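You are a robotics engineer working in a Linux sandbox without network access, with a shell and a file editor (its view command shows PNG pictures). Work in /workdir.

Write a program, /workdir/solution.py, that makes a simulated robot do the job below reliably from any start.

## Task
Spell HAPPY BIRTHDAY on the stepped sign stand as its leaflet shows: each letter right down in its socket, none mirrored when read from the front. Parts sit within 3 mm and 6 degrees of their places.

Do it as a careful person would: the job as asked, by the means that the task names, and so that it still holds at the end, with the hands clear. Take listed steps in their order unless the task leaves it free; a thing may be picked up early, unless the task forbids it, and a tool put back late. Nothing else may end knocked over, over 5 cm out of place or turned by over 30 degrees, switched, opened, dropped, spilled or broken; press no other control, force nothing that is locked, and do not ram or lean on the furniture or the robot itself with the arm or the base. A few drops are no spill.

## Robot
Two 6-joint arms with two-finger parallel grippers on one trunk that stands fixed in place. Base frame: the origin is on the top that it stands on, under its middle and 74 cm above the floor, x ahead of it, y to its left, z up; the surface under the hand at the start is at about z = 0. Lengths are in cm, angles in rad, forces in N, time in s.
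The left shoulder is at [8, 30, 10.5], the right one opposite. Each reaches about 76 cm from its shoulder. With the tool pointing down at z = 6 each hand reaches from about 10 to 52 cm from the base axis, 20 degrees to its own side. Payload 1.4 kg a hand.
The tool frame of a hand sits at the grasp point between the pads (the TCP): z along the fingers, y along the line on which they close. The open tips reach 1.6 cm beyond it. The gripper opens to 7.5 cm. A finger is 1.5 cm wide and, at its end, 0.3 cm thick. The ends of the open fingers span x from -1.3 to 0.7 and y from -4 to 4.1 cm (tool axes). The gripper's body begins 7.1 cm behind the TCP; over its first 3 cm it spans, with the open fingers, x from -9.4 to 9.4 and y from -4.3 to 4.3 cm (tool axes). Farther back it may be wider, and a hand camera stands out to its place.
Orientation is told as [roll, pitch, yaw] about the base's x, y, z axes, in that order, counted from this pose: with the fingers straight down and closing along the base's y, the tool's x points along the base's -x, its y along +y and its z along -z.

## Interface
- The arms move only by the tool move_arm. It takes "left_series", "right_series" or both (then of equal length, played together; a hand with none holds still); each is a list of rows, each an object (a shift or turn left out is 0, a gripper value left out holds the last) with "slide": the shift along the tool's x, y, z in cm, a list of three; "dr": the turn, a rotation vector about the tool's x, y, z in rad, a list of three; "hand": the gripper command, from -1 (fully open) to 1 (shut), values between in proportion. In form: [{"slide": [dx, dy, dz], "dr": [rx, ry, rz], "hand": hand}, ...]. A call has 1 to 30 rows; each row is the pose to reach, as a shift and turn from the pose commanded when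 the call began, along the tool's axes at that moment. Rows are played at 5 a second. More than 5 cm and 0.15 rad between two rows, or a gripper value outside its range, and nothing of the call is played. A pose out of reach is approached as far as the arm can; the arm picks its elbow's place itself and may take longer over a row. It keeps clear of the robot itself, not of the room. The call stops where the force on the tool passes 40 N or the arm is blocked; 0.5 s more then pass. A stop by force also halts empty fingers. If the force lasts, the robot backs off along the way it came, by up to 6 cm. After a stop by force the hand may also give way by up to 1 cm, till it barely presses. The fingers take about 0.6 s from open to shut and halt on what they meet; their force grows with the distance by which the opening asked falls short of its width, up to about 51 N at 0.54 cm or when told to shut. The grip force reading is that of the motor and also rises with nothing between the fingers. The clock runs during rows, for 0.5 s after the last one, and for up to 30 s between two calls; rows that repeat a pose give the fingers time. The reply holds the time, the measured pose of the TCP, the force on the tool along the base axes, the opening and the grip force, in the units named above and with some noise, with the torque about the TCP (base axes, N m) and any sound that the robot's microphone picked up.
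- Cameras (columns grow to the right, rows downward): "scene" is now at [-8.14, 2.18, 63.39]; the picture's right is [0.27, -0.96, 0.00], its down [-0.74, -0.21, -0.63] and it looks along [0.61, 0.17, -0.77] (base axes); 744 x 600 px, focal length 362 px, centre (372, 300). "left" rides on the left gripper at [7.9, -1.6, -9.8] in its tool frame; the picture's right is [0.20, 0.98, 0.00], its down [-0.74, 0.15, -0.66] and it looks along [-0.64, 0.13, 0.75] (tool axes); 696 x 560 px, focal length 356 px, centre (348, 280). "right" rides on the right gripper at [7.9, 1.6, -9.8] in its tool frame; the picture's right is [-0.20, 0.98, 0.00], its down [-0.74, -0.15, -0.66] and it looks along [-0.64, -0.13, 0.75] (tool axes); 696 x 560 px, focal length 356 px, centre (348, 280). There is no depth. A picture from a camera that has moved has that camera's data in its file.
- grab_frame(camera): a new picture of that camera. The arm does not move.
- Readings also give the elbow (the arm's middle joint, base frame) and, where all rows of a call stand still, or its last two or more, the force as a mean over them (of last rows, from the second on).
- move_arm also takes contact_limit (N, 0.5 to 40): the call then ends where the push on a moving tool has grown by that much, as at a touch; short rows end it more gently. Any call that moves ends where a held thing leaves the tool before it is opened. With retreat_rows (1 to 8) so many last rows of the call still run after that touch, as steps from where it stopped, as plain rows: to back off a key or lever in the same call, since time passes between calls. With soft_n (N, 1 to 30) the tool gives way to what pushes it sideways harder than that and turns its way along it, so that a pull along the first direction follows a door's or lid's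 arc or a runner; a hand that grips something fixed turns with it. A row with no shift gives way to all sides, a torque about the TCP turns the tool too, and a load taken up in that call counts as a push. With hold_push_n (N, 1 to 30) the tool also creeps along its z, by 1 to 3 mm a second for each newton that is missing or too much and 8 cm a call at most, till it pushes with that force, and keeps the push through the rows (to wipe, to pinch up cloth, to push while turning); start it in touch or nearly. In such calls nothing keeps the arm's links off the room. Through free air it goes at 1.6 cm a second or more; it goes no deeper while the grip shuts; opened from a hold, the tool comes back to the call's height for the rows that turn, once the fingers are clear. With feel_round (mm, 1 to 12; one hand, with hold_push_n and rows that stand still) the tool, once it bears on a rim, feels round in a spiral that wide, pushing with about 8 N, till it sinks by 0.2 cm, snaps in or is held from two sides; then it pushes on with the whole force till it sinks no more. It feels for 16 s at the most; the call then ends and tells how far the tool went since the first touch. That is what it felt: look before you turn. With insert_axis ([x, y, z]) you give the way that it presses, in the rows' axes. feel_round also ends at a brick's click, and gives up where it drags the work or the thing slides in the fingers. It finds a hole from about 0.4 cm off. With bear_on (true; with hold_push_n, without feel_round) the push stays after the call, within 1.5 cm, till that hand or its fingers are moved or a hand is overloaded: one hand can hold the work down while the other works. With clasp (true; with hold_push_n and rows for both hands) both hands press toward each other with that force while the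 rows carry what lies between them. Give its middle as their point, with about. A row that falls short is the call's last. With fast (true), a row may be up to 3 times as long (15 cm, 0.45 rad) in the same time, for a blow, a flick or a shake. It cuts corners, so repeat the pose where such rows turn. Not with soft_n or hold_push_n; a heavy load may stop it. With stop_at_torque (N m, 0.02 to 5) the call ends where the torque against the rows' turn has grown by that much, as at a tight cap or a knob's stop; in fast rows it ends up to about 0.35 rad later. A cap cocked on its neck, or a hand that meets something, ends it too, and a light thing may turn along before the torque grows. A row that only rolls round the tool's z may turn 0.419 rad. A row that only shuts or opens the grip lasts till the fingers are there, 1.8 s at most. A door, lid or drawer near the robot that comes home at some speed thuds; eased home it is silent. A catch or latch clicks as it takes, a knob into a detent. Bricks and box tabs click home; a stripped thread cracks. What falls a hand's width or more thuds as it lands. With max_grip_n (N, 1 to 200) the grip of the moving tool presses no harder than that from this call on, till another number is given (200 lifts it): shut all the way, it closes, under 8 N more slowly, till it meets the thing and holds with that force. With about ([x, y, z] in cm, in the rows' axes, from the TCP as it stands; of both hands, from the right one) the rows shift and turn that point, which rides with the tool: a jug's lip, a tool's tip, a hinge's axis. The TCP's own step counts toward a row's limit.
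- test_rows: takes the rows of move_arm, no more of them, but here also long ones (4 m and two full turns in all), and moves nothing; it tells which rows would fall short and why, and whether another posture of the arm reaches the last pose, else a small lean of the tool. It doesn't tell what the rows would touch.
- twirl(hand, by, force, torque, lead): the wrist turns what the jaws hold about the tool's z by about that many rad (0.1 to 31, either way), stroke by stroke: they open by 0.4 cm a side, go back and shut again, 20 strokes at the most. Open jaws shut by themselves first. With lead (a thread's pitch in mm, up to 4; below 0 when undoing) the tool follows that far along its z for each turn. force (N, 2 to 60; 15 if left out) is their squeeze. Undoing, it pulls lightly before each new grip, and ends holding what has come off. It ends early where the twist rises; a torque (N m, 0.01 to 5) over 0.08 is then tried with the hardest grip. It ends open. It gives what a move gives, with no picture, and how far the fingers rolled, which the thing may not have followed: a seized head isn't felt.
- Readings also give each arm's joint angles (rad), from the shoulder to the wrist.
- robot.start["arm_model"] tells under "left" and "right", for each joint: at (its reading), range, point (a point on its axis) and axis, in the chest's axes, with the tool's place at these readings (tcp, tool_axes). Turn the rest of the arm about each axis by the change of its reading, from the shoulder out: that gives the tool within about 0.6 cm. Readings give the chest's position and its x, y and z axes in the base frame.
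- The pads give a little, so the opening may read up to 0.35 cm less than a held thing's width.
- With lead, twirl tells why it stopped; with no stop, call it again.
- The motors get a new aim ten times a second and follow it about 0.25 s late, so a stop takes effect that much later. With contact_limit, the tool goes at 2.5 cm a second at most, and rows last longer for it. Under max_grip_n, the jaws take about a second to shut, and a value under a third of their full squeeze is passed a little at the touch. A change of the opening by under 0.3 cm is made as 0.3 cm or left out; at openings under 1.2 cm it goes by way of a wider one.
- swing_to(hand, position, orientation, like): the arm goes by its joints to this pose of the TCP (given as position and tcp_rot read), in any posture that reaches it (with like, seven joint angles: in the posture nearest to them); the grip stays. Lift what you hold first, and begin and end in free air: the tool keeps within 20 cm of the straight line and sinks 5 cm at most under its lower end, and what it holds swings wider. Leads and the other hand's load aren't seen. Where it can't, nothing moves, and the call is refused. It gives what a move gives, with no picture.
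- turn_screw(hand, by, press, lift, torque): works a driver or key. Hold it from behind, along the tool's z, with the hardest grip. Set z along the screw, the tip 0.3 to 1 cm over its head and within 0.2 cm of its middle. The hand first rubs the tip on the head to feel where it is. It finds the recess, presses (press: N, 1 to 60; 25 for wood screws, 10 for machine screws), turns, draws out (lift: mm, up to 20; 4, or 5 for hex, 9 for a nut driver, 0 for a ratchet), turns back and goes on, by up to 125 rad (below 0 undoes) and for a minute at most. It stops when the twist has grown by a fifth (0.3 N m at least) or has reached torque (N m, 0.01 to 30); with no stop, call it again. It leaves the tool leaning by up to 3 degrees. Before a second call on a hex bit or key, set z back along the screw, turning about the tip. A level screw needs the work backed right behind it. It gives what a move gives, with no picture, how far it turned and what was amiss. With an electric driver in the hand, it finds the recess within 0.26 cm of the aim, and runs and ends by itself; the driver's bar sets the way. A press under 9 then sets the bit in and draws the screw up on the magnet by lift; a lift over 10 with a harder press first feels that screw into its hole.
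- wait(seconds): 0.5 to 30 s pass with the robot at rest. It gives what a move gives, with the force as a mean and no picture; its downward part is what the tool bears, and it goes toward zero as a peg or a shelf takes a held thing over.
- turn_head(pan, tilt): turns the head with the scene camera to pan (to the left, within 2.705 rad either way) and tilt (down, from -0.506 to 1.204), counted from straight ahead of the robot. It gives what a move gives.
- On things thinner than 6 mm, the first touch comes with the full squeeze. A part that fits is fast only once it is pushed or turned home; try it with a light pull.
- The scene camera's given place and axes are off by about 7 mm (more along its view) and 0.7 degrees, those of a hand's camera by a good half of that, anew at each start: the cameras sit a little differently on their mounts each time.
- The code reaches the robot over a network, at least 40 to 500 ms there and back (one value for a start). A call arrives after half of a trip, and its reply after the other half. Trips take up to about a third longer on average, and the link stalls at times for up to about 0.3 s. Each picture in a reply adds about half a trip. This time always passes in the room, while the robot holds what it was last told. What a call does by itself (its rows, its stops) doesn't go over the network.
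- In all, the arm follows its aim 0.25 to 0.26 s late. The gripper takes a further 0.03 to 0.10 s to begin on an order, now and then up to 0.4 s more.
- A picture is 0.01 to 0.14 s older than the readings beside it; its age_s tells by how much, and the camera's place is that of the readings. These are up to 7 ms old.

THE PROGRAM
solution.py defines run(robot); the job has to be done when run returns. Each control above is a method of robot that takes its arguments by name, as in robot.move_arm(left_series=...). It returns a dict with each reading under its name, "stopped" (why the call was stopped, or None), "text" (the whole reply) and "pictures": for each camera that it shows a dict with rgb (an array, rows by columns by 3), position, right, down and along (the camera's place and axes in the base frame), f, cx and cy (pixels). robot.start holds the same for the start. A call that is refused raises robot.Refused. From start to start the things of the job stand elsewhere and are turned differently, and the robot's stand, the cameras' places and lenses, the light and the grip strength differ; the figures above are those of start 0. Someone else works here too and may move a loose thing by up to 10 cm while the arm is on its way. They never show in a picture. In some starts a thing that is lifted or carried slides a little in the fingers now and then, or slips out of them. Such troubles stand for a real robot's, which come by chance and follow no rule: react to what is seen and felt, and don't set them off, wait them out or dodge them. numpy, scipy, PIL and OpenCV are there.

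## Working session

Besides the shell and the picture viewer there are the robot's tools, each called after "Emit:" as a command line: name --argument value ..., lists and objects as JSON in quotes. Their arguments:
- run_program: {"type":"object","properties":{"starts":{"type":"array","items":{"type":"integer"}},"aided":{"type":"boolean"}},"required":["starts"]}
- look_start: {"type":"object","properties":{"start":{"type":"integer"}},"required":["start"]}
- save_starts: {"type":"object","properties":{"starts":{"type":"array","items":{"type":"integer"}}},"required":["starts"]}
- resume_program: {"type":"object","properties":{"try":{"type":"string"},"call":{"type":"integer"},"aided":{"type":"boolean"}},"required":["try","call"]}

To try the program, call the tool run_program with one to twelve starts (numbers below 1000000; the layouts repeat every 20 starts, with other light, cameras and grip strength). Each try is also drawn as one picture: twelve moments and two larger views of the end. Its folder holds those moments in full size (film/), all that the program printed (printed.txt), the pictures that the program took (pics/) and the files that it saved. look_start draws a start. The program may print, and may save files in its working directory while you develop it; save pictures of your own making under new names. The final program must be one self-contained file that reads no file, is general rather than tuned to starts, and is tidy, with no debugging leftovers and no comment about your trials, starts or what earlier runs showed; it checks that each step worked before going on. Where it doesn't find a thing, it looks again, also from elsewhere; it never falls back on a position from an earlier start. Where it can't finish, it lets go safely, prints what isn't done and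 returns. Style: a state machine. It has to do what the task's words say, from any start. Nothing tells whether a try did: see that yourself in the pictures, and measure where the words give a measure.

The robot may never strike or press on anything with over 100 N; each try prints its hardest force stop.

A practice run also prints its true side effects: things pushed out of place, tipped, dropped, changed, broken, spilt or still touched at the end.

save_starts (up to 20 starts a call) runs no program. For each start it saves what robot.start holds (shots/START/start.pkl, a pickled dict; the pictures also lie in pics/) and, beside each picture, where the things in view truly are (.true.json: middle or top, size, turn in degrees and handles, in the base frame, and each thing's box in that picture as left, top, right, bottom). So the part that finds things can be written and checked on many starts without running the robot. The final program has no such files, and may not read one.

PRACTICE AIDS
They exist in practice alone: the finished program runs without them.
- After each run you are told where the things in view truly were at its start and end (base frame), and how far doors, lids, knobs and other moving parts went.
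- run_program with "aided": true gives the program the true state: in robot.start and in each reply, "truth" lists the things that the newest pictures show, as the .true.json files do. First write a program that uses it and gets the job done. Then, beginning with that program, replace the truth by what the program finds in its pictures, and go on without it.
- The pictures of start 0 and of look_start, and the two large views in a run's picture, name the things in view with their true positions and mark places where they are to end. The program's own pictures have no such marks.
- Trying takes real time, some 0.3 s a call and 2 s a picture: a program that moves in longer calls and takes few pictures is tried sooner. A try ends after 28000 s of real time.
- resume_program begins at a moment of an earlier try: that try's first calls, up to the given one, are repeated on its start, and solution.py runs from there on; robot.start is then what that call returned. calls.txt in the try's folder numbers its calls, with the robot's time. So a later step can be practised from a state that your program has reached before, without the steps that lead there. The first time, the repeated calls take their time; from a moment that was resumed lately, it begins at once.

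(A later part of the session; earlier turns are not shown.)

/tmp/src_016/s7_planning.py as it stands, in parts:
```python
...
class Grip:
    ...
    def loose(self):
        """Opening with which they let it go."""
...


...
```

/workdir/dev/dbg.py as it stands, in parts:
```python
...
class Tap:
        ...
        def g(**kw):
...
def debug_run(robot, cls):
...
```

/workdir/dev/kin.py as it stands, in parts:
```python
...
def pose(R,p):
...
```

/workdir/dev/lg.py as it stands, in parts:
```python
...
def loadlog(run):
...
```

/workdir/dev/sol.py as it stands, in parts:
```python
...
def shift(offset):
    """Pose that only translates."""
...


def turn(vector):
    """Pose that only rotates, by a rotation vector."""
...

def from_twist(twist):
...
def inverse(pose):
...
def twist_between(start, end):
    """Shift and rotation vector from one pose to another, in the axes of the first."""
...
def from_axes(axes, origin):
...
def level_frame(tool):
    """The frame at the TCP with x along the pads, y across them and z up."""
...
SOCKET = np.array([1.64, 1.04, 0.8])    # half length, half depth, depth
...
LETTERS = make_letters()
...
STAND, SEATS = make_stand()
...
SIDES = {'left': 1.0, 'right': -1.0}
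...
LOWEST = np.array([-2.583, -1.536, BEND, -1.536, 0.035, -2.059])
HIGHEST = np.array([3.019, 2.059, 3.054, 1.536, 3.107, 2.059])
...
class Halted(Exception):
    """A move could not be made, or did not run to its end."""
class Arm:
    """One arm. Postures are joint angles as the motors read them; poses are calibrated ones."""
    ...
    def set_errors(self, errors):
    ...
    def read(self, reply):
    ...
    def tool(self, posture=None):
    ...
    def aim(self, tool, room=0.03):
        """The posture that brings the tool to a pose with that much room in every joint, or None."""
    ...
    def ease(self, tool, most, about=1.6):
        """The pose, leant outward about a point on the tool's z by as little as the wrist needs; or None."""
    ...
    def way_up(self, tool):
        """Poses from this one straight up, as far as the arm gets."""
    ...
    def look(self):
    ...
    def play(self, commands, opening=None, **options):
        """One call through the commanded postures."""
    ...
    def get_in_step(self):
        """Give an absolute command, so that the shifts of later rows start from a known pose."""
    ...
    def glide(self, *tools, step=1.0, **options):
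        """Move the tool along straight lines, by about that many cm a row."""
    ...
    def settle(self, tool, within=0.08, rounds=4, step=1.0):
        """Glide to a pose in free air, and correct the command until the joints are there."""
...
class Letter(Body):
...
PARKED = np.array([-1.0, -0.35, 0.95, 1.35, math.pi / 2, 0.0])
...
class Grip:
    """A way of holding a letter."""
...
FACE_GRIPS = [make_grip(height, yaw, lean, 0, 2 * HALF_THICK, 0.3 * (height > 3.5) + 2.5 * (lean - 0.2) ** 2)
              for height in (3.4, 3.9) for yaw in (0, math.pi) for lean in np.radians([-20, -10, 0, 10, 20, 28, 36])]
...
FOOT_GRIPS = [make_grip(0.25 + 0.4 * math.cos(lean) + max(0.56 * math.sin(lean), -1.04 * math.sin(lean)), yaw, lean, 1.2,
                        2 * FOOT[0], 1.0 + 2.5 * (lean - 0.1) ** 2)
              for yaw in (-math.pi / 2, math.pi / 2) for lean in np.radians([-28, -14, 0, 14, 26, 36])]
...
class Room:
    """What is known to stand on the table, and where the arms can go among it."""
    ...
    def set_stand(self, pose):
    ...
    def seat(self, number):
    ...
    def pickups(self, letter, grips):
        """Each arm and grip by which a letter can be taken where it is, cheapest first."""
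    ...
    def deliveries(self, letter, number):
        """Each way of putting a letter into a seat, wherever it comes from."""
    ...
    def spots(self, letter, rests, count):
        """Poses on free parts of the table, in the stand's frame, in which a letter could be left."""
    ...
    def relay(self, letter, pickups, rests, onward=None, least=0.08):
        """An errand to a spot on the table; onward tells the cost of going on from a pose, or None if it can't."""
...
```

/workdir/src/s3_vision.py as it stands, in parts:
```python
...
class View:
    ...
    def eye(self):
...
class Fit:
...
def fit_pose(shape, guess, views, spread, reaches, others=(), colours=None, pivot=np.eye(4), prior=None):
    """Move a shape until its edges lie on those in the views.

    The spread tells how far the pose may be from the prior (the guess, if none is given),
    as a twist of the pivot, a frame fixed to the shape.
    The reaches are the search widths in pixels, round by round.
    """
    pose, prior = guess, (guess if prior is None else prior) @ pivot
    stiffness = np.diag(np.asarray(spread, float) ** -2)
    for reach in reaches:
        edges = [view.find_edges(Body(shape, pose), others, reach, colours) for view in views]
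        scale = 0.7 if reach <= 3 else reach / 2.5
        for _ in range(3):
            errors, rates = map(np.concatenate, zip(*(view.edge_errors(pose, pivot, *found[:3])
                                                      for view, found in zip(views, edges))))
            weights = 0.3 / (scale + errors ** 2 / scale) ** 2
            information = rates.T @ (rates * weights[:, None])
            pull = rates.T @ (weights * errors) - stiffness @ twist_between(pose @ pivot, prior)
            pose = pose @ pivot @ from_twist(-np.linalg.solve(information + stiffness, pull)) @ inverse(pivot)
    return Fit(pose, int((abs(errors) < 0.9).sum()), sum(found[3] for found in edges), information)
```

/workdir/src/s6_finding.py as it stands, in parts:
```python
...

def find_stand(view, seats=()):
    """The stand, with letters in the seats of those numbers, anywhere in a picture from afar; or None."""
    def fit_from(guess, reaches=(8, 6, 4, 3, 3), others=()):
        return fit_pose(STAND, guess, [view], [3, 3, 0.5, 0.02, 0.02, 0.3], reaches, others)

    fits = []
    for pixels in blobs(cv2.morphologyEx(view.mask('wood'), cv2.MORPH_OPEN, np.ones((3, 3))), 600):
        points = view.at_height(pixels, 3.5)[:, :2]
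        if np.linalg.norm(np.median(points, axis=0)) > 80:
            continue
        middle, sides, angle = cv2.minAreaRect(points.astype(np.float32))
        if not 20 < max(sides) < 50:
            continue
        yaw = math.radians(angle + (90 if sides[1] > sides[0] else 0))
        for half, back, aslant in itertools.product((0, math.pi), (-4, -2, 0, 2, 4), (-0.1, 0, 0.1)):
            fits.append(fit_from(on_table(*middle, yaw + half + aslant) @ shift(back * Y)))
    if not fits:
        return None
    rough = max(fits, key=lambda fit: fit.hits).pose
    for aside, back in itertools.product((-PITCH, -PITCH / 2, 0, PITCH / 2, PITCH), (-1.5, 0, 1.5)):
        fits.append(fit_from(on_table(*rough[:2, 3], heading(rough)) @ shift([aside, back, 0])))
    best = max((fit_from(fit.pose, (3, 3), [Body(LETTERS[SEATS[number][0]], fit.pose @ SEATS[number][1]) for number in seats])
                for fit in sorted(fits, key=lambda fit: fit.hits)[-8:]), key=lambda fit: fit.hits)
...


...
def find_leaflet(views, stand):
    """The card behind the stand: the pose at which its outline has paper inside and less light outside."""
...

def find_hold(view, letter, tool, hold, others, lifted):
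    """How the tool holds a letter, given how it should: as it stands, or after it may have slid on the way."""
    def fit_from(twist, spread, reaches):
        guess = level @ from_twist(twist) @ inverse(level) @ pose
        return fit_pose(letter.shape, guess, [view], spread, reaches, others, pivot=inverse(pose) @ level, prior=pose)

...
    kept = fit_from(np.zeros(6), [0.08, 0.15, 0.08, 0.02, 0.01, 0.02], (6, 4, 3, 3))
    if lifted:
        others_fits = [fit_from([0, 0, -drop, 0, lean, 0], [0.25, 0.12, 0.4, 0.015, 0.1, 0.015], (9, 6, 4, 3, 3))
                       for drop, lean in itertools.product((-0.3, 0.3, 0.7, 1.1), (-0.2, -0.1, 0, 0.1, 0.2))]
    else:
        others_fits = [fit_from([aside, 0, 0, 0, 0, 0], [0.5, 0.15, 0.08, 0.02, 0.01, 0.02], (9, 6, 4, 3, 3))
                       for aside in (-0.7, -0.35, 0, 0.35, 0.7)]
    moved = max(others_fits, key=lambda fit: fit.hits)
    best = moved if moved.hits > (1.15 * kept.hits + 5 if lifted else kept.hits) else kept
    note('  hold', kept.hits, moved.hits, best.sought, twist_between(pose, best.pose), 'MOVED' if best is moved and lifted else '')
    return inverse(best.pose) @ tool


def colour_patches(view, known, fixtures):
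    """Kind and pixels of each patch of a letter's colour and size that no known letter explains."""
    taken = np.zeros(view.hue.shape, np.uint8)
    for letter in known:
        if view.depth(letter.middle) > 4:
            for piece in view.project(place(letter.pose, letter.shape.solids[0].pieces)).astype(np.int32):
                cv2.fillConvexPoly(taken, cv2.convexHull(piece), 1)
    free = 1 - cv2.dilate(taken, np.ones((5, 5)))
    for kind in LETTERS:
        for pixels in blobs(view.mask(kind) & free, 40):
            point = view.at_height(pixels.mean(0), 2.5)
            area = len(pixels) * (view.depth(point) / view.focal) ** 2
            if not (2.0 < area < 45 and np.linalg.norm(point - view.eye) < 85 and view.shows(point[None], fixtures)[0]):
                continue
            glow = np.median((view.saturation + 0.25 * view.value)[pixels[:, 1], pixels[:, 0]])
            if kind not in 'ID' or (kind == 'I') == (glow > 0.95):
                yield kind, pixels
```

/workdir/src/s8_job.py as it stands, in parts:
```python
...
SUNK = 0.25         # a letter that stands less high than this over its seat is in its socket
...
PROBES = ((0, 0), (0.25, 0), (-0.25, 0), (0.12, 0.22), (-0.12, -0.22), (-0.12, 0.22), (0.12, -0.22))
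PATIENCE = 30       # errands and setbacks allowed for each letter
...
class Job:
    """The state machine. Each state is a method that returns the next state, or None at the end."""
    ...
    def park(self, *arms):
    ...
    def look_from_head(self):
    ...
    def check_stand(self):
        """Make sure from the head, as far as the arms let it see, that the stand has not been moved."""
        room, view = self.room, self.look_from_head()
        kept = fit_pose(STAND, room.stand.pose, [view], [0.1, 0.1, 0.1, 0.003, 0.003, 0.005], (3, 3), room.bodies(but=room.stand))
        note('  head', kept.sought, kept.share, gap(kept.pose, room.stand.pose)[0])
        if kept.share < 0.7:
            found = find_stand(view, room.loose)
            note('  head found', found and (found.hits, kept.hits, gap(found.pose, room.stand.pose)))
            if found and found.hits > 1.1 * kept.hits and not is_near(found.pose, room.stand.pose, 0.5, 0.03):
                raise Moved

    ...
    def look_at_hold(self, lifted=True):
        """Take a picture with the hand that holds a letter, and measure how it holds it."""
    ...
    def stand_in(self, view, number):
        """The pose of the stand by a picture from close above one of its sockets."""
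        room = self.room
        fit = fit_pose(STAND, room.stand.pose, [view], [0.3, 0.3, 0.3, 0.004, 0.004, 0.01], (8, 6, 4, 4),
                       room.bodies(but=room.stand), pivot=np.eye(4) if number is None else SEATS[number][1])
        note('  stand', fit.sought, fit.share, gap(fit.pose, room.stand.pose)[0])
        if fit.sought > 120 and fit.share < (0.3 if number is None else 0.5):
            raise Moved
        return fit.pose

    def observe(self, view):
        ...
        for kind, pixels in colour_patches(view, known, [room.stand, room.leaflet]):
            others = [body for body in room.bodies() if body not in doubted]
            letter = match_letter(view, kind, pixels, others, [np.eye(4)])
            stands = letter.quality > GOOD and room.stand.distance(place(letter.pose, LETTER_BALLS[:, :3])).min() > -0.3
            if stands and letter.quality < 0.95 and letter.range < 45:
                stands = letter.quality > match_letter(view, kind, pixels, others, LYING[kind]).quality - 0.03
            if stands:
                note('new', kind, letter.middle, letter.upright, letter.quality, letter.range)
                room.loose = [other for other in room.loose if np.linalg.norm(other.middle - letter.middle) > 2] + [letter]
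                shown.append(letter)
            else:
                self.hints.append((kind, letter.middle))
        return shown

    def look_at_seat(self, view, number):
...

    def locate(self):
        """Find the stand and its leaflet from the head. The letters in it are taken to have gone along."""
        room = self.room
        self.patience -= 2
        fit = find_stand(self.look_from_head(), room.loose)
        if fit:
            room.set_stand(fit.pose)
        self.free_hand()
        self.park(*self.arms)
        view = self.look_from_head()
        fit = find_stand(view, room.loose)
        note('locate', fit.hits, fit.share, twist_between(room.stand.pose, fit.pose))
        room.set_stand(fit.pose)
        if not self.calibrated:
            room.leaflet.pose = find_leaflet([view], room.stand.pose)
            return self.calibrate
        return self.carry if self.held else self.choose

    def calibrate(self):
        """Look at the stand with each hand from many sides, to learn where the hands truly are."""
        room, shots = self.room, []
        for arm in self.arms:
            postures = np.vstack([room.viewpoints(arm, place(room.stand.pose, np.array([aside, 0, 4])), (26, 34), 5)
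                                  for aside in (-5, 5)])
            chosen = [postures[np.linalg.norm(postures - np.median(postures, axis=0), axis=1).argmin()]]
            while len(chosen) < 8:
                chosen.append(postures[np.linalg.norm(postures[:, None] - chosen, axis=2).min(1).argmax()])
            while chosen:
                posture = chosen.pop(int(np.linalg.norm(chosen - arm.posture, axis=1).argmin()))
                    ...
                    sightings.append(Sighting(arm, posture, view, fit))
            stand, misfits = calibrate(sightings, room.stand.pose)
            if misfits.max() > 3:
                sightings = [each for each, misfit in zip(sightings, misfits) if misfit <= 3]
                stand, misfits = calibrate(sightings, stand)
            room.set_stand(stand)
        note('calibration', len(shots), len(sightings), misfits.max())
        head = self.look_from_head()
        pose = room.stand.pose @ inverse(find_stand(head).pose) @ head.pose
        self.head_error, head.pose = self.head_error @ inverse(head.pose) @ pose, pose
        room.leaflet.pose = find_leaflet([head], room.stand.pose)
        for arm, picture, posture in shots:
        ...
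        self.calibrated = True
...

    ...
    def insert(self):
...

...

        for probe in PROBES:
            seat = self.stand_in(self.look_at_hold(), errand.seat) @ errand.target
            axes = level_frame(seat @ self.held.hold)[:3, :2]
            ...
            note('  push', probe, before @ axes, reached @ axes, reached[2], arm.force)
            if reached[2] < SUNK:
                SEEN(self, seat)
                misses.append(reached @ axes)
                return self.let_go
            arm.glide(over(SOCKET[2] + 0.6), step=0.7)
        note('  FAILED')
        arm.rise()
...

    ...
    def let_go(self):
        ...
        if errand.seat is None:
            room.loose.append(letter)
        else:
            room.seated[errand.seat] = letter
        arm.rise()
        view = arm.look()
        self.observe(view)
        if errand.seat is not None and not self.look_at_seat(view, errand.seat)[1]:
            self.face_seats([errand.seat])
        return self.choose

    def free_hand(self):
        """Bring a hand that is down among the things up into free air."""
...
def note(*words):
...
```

View /workdir/view/a.png

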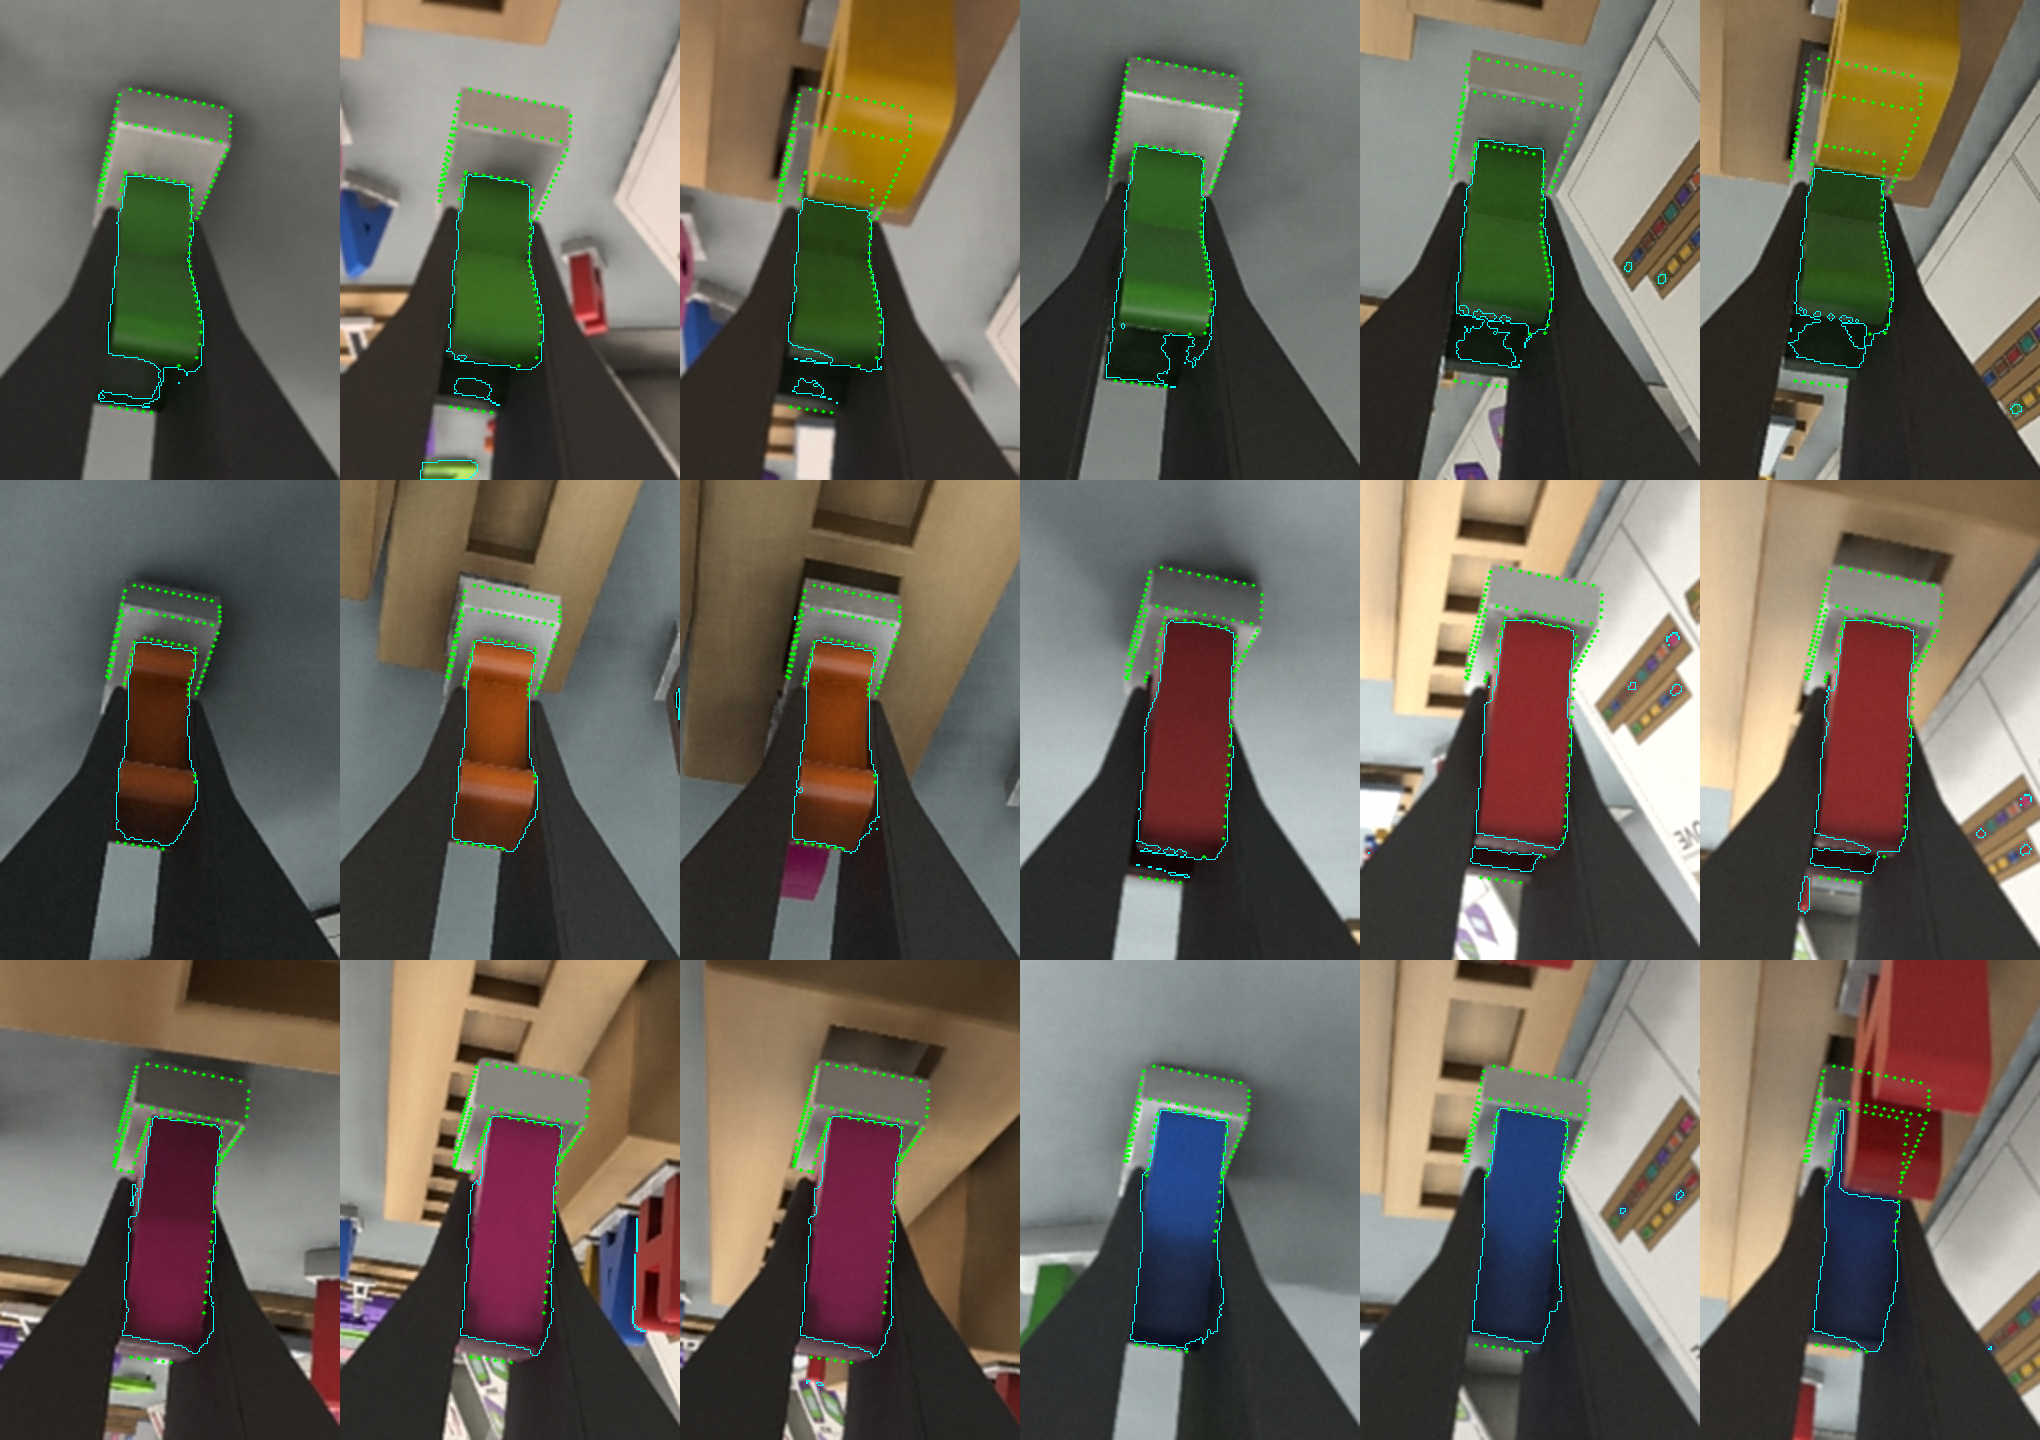

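```bash
cd /workdir/dev; tail -32 ../runs/017_start109/notes.txt | cut -c1-140 | head -22; cat > t31.py <<'E'
from t27 import *
def restore(L,l):
    arms=[Arm(types.SimpleNamespace(start=ST0),h) for h in SIDES]; room=Room(arms)
    for a in arms:
        a.posture=a.command=PARKED; m=[x for x in L if x['side']==a.side and x['n']<=l['n']][-1]
        a.set_errors(l['errors'] if l['side']==a.side else m['errors'])
    room.stand.pose=l['stand']; room.leaflet.pose=l['leaflet']; room.loose=[Letter(LETTERS[k],p,k,1,1,25) for k,p in l['loose']]
    room.seated={n:Letter(LETTERS[SEATS[n][0]],room.seat(n),SEATS[n][0],1,1,20) for n in l['seated']}
    return arms,room
if __name__=='__main__':
  for run in ('017_start109','017_start106'):
    L=loadlog(run); l=L[-1]; arms,room=restore(L,l); arm=arms[l['side']=='right']; kind=l['errand'][0]
    letter=Letter(LETTERS[kind],np.eye(4),kind); g=Grip(l['hold'],1.276,0)
    print(twist_between(l['errand'][2],l['hold']))
    S=list(room.spots(letter,[np.eye(4)],600)); print(len(S))
    print([len(arm.way_up(room.stand.pose@s@g.hold)) for s in S][:60])
    print(room.relay(letter,[(arm,g,0)],[np.eye(4)],least=-0.4))
    print(arm.aim(room.stand.pose@l['errand'][3]@g.hold,-1),len(arm.way_up(room.stand.pose@l['errand'][3]@g.hold)))
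  L=loadlog('017_start108'); l=L[-1]; arms,room=restore(L,l)
  for x in room.loose:
    if x.kind=='P': print(x.pose[:3,3],len(room.deliveries(x,3)),len(room.pickups(x,FACE_GRIPS+FOOT_GRIPS)))
  print(inverse(room.stand.pose)@room.leaflet.pose, [(x.kind,x.pose[:2,3]) for x in room.loose])
E
python t31.py
```

```text
[159]   hold 14 18 43 [0.001 0.011 0.    0.002 0.    0.   ] 
[159]   stand 330 0.812 0.095
[165]   push (0.12, 0.22) [0.157 0.146] [0.12  0.085] 0.963 [0.8 0.9 7.9]
[167]   hold 18 20 43 [-0.013 -0.009 -0.013 -0.001  0.    -0.001] 
[167]   stand 330 0.733 0.155
[173]   push (-0.12, -0.22) [-0.    -0.291] [-0.184 -0.068] 0.318 [-1.   0.1  6.6]
[175]   hold 15 17 52 [ 0.001  0.011  0.     0.002  0.    -0.   ] 
[175]   stand 317 0.83 0.157
[179]   push (-0.12, 0.22) [-0.046  0.246] [-0.113  0.027] 0.326 [ 2.4 -0.9  5.8]
[181]   hold 16 18 50 [-0.008 -0.015 -0.011 -0.     0.    -0.001] 
[181]   stand 329 0.812 0.196
[187]   push (0.12, -0.22) [ 0.27  -0.245] [ 0.285 -0.185] 1.089 [ 2.3 -0.9 10.9]
[188]   FAILED
[190]   hold 17 40 92 [ 0.227  0.025 -0.497  0.006 -0.07   0.005] MOVED
[190]   stand 360 0.842 0.154
[194]   hold 0 0 0 [ 3.604e+10  1.306e+11  3.861e+10  4.304e-04 -1.216e-04  8.198e-05] 
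[194]   stand 373 0.724 0.133
[194] halted in insert the seat is out of reach
[194] divert False
[194] halted in divert no spot for the letter
[194] divert False
[194] halted in divert no spot for the letter
[-0.101  0.02  -0.521 -0.01   0.089  0.006]
207
[0, 0, 6, 0, 6, 6, 0, 6, 6, 0, 6, 0, 6, 6, 6, 6, 0, 6, 6, 6, 0, 6, 6, 0, 6, 0, 6, 0, 6, 6, 0, 0, 0, 6, 0, 6, 0, 6, 6, 6, 6, 6, 0, 6, 6, 6, 6, 0, 6, 6, 6, 0, 6, 0, 0, 6, 6, 6, 6, 6]
Errand(letter=Letter(shape=Shape(solids=[<sol.Glyph object at 0x7f1f3960b390>, <sol.Convex object at 0x7f1f395ab0e0>], rims={'A': <sol.Glyph object at 0x7f1f3960b390>, 'pale': <sol.Wireframe object at 0x7f1f395aacf0>}), pose=array([[1., 0., 0., 0.],
       [0., 1., 0., 0.],
       [0., 0., 1., 0.],
       [0., 0., 0., 1.]]), kind='A', quality=0.0, lead=0.0, range=99.0), arm=<sol.Arm object at 0x7f1f53536cf0>, grip=Grip(hold=array([[-1.032,  0.027,  0.074, -0.286],
       [-0.017,  1.119, -0.004,  0.02 ],
       [-0.104,  0.029, -1.05 ,  3.879],
       [ 0.   ,  0.   ,  0.   ,  1.   ]]), width=1.276, cost=0), target=array([[ -0.08 ,  -0.997,   0.   ,  15.757],
       [  0.997,  -0.08 ,   0.   , -14.312],
       [  0.   ,   0.   ,   1.   ,   0.   ],
       [  0.   ,   0.   ,   0.   ,   1.   ]]), seat=None, cost=np.float64(4.566720842599808e-16))
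[ 0.13   0.573  1.141  1.447  1.493 -1.484] 6
[-0.532 -0.049 -0.236  0.014  0.029  0.019]
164
[6, 0, 0, 6, 6, 0, 6, 0, 6, 6, 0, 6, 6, 0, 0, 6, 0, 0, 6, 6, 6, 6, 6, 6, 6, 6, 0, 0, 6, 6, 6, 6, 0, 0, 0, 0, 6, 6, 0, 0, 0, 0, 0, 0, 0, 6, 0, 6, 0, 0, 0, 0, 6, 6, 0, 6, 0, 0, 0, 0]
Errand(letter=Letter(shape=Shape(solids=[<sol.Glyph object at 0x7f1f3913dcd0>, <sol.Convex object at 0x7f1f395ab0e0>], rims={'Y': <sol.Glyph object at 0x7f1f3913dcd0>, 'pale': <sol.Wireframe object at 0x7f1f395aacf0>}), pose=array([[1., 0., 0., 0.],
       [0., 1., 0., 0.],
       [0., 0., 1., 0.],
       [0., 0., 0., 1.]]), kind='Y', quality=0.0, lead=0.0, range=99.0), arm=<sol.Arm object at 0x7f1f53355090>, grip=Grip(hold=array([[ 0.803, -0.011, -0.543, -0.049],
       [-0.031, -1.034,  0.019,  0.049],
       [-0.59 , -0.003, -0.856,  3.727],
       [ 0.   ,  0.   ,  0.   ,  1.   ]]), width=1.276, cost=0), target=array([[ -0.925,   0.38 ,   0.   , -31.719],
       [ -0.38 ,  -0.925,   0.   ,   3.103],
       [  0.   ,   0.   ,   1.   ,   0.   ],
       [  0.   ,   0.   ,   0.   ,   1.   ]]), seat=None, cost=np.float64(5.708876854501166e-16))
[ 0.474  0.919  0.605  1.369  1.085 -1.032] 6
[47.595 -5.488  0.022] 11 0
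[47.821 -6.051  0.012] 11 0
[[ 1.    -0.017  0.     2.421]
 [ 0.017  1.     0.    10.902]
 [ 0.     0.     1.     0.   ]
 [ 0.     0.     0.     1.   ]] [('Y', array([42.785, 52.363])), ('I', array([40.392, 40.548])), ('R', array([29.066, 23.096])), ('H', array([ 38.247, -11.005])), ('P', array([47.595, -5.488])), ('B', array([41.568, -3.242])), ('T', array([30.929, 13.491])), ('D', array([30.051, 35.807])), ('A', array([28.608, 45.632])), ('P', array([47.821, -6.051])), ('Y', array([33.544, 29.088]))]
```

```bash
cd /workdir; python - <<'E'
def sub(f,a,b):
    s=open(f).read(); assert s.count(a)==1,(f,a,s.count(a))
    open(f,'w').write(s.replace(a,b))
sub('src/s3_vision.py','''    return Fit(pose, int(''','''    pose = from_axes(pose[:3, :3].T, pose[:3, 3])
    return Fit(pose, int(''')
f='src/s6_finding.py'
sub(f,'''def find_stand(view, seats=()):
    """The stand, with letters in the seats of those numbers, anywhere in a picture from afar; or None."""''',
'''def find_stand(view, seats=(), last=None):
    """The stand in a picture from afar, or None. It has letters in those seats, and is near its last pose."""''')
sub(f,'''        if np.linalg.norm(np.median(points, axis=0)) > 80:
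            continue
''','''        if np.linalg.norm(np.median(points, axis=0) - (0 if last is None else last[:2, 3])) > (80 if last is None else 18):
            continue
''')
sub(f,"    return best if best.hits > 100 and best.share > 0.55 else None","    return best if best.hits > 150 - 7 * len(seats) and best.share > 0.55 - 0.015 * len(seats) else None")
s=open(f).read()
a=s.index('def find_hold'); b=s.index('def colour_patches')
s=s[:a]+'''def find_hold(view, letter, tool, hold, others, lifted):
    """How the tool holds a letter, given how it should. Once lifted, the letter may have slid down."""
    def fit_from(twist, spread, reaches=(6, 4, 3, 3)):
        guess = level @ from_twist(twist) @ inverse(level) @ pose
        return fit_pose(letter.shape, guess, [view], spread, reaches, others, pivot=inverse(pose) @ level, prior=pose)

    pose, level = tool @ inverse(hold), level_frame(tool)
    kept = fit_from(np.zeros(6), [0.06, 0.1, 0.05, 0.015, 0.01, 0.015])
    if lifted:
        fits = [fit_from([0, 0, -drop, 0, lean, 0], [0.08, 0.1, 0.5, 0.01, 0.05, 0.01])
                for drop, lean in itertools.product((0.3, 0.6, 0.9, 1.3), (-0.12, 0, 0.12))]
        fits = [fit for fit in fits if fit.pose[2, 3] < pose[2, 3] and fit.hits > 1.15 * kept.hits + 5]
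    else:
        fits = [fit_from([aside, 0, 0, 0, 0, 0], [0.5, 0.15, 0.06, 0.02, 0.01, 0.02], (9, 6, 4, 3, 3))
                for aside in (-0.7, -0.35, 0, 0.35, 0.7)]
    best = max([kept, *fits], key=lambda fit: fit.hits)
    note('  hold', kept.hits, best.hits, best.sought, twist_between(pose, best.pose), 'MOVED' if best is not kept and lifted else '')
    return inverse(best.pose) @ tool


'''+s[b:]
open(f,'w').write(s)
f='src/s8_job.py'
sub(f,"found = find_stand(view, room.loose)","found = find_stand(view, room.seated, room.stand.pose)")
sub(f,"(0.3 if number is None else 0.5)","(0.3 if number is None else 0.45)")
s=open(f).read()
a=s.index('    def locate(self)'); b=s.index('    def calibrate(self)')
s=s[:a]+'''    def locate(self):
        """Find the stand from the head. The letters in it are taken to have gone along."""
        room = self.room
        self.patience -= 2
        last = room.stand.pose if self.calibrated else None
        fit = last is not None and find_stand(self.look_from_head(), room.seated, last)
        if fit:
            room.set_stand(fit.pose)
        self.free_hand()
        self.park(*self.arms)
        view = self.look_from_head()
        fit = find_stand(view, room.seated, last)
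        if fit is None:
            raise Halted('the stand is not in sight')
        note('locate', fit.hits, fit.share, twist_between(room.stand.pose, fit.pose))
        room.set_stand(fit.pose)
        self.true_head(view, fit)
        if not self.calibrated:
            room.leaflet.pose = find_leaflet([view], room.stand.pose)
            return self.calibrate
        return self.carry if self.held else self.choose

    def true_head(self, view, fit):
        """Correct the pose of the head's camera so that it sees the stand where it is known to be."""
        pose = self.room.stand.pose @ inverse(fit.pose) @ view.pose
        self.head_error, view.pose = self.head_error @ inverse(view.pose) @ pose, pose

'''+s[b:]
open(f,'w').write(s)
sub(f,'''        pose = room.stand.pose @ inverse(find_stand(head).pose) @ head.pose
        self.head_error, head.pose = self.head_error @ inverse(head.pose) @ pose, pose
''','''        self.true_head(head, find_stand(head))
''')
sub(f,'''                room.loose = [other for other in room.loose if np.linalg.norm(other.middle - letter.middle) > 2] + [letter]
                shown.append(letter)
            else:
                self.hints.append((kind, letter.middle))
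''','''                room.loose.append(letter)
                shown.append(letter)
            else:
                self.hints.append((kind, letter.middle))
        for pair in itertools.combinations(room.loose, 2):
            if np.linalg.norm(pair[0].middle - pair[1].middle) < 2:
                double = min(pair, key=lambda letter: (letter in shown, letter.quality))
                room.loose = [letter for letter in room.loose if letter is not double]
''')
sub(f,"        return shown\n","        return [letter for letter in shown if letter in room.loose]\n")
sub(f,'''        for probe in PROBES:
''','''        sunk = SUNK
        for probe in PROBES:
''')
sub(f,'''            if reached[2] < SUNK:
''','''            if reached[2] < sunk:
''')
sub(f,'''            arm.glide(over(SOCKET[2] + 0.6), step=0.7)
''','''            sunk = max(sunk, reached[2] - 0.6)
            arm.glide(over(SOCKET[2] + 0.6), step=0.7)
''')
E
cat > dev/exp8.py <<'E'

def ring(radius, z, yaw=0, rock=0, n=24, period=6):
    out = []
    for i in range(n):
        a = 2 * math.pi * i / period; amp = min(1, (i + 1) / 4, (n - 1 - i) / 4)
        out.append(shift([radius * amp * math.cos(a), radius * amp * math.sin(a), z]) @ turn([-rock * amp * math.sin(a), rock * amp * math.cos(a), yaw * amp * math.sin(1.5 * a)]))
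    return out
def down(a, b, n): return [shift(z * Z) for z in np.linspace(a, b, n)]
FOLLOW = {'deep': down(-1, -3.2, 14) + down(-3.2, -3.2, 3) + down(-3.2, -1, 6), 'dither1': ring(0.6, -1) + down(-1, -1, 2), 'dither2': down(-1, -2, 3) + ring(0.8, -2) + down(-2, -1, 3),
          'light': ring(0.4, 0.1) + down(0.1, -1, 6), 'rock': ring(0, -1.5, 0.06, 0.06) + down(-1, -1, 2), 'tap': (down(0.7, 0.7, 3) + down(-1.8, -1.8, 3)) * 4 + down(-1, -1, 3)}
class Exp(Job):
    count = 0
    def insert(self):
        errand = self.errand; arm = errand.arm
        if errand.seat > 8: return None
        rng = self.room.random
        for trial in range(6 if self.patience == PATIENCE or errand.seat == 0 and self.patience > 25 else 0):
            seat = self.stand_in(self.look_at_hold(), errand.seat) @ errand.target; h = self.held.hold
            rel = lambda: twist_between(seat, arm.tool() @ inverse(h))
            aim = seat @ shift([*rng.uniform(-0.15, 0.15, 2), 0])
            over = lambda m: arm.ease(aim @ m @ h, 0.08, about=3.4)
            try:
                arm.settle(over(shift(1.15 * Z)), 0.07); before = rel()
                arm.glide(over(shift(-Z)), step=0.08); first = rel(); name = '-'; second = first
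                if first[2] > 0.25:
                    arm.look(); name = list(FOLLOW)[Exp.count % len(FOLLOW)]; Exp.count += 1
                    arm.play([np.clip(arm.aim(over(m), 0.004) + arm.trim, LOWEST + 0.002, HIGHEST - 0.002) for m in FOLLOW[name]]); second = rel()
                    if second[2] < 0.25: arm.look()
                elif trial == 0: arm.look()
                note('TRIAL', errand.seat, arm.side, name, *before, *first, *second, *arm.posture)
                arm.glide(over(shift(1.4 * Z)), step=0.7)
            except Exception as e:
                note('trouble', repr(e)); arm.get_in_step(); break
        self.patience = PATIENCE - 1
        return Job.insert(self)
Exp.count = int(time.time() * 1000) % 6
def run(robot):
    debug_run(robot, Exp)
E
cd dev; python build.py dbg.py exp8.py; python -c "import sol"; python t28.py
```

```text
017_start100 581 634 (306, 360, array([-0.021,  0.01 ,  0.037,  0.009,  0.005,  0.003])) 0.6708390712738037
017_start102 557 628 (214, 381, array([-0.05 ,  0.076, -0.106,  0.002,  0.005,  0.005])) 0.6707615852355957
017_start103 585 634 (308, 406, array([-0.003,  0.039, -0.022,  0.006,  0.003,  0.003])) 0.6589202880859375
017_start107 579 630 (278, 326, array([-0.007,  0.075, -0.055,  0.005,  0.003,  0.002])) 0.4309546947479248
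017_start112 569 628 (295, 396, array([-0.086,  0.116, -0.126,  0.006,  0.008,  0.006])) 0.42775392532348633
017_start114 578 630 (298, 379, array([-0.023,  0.028, -0.025,  0.004,  0.003,  0.003])) 0.6579248905181885
```

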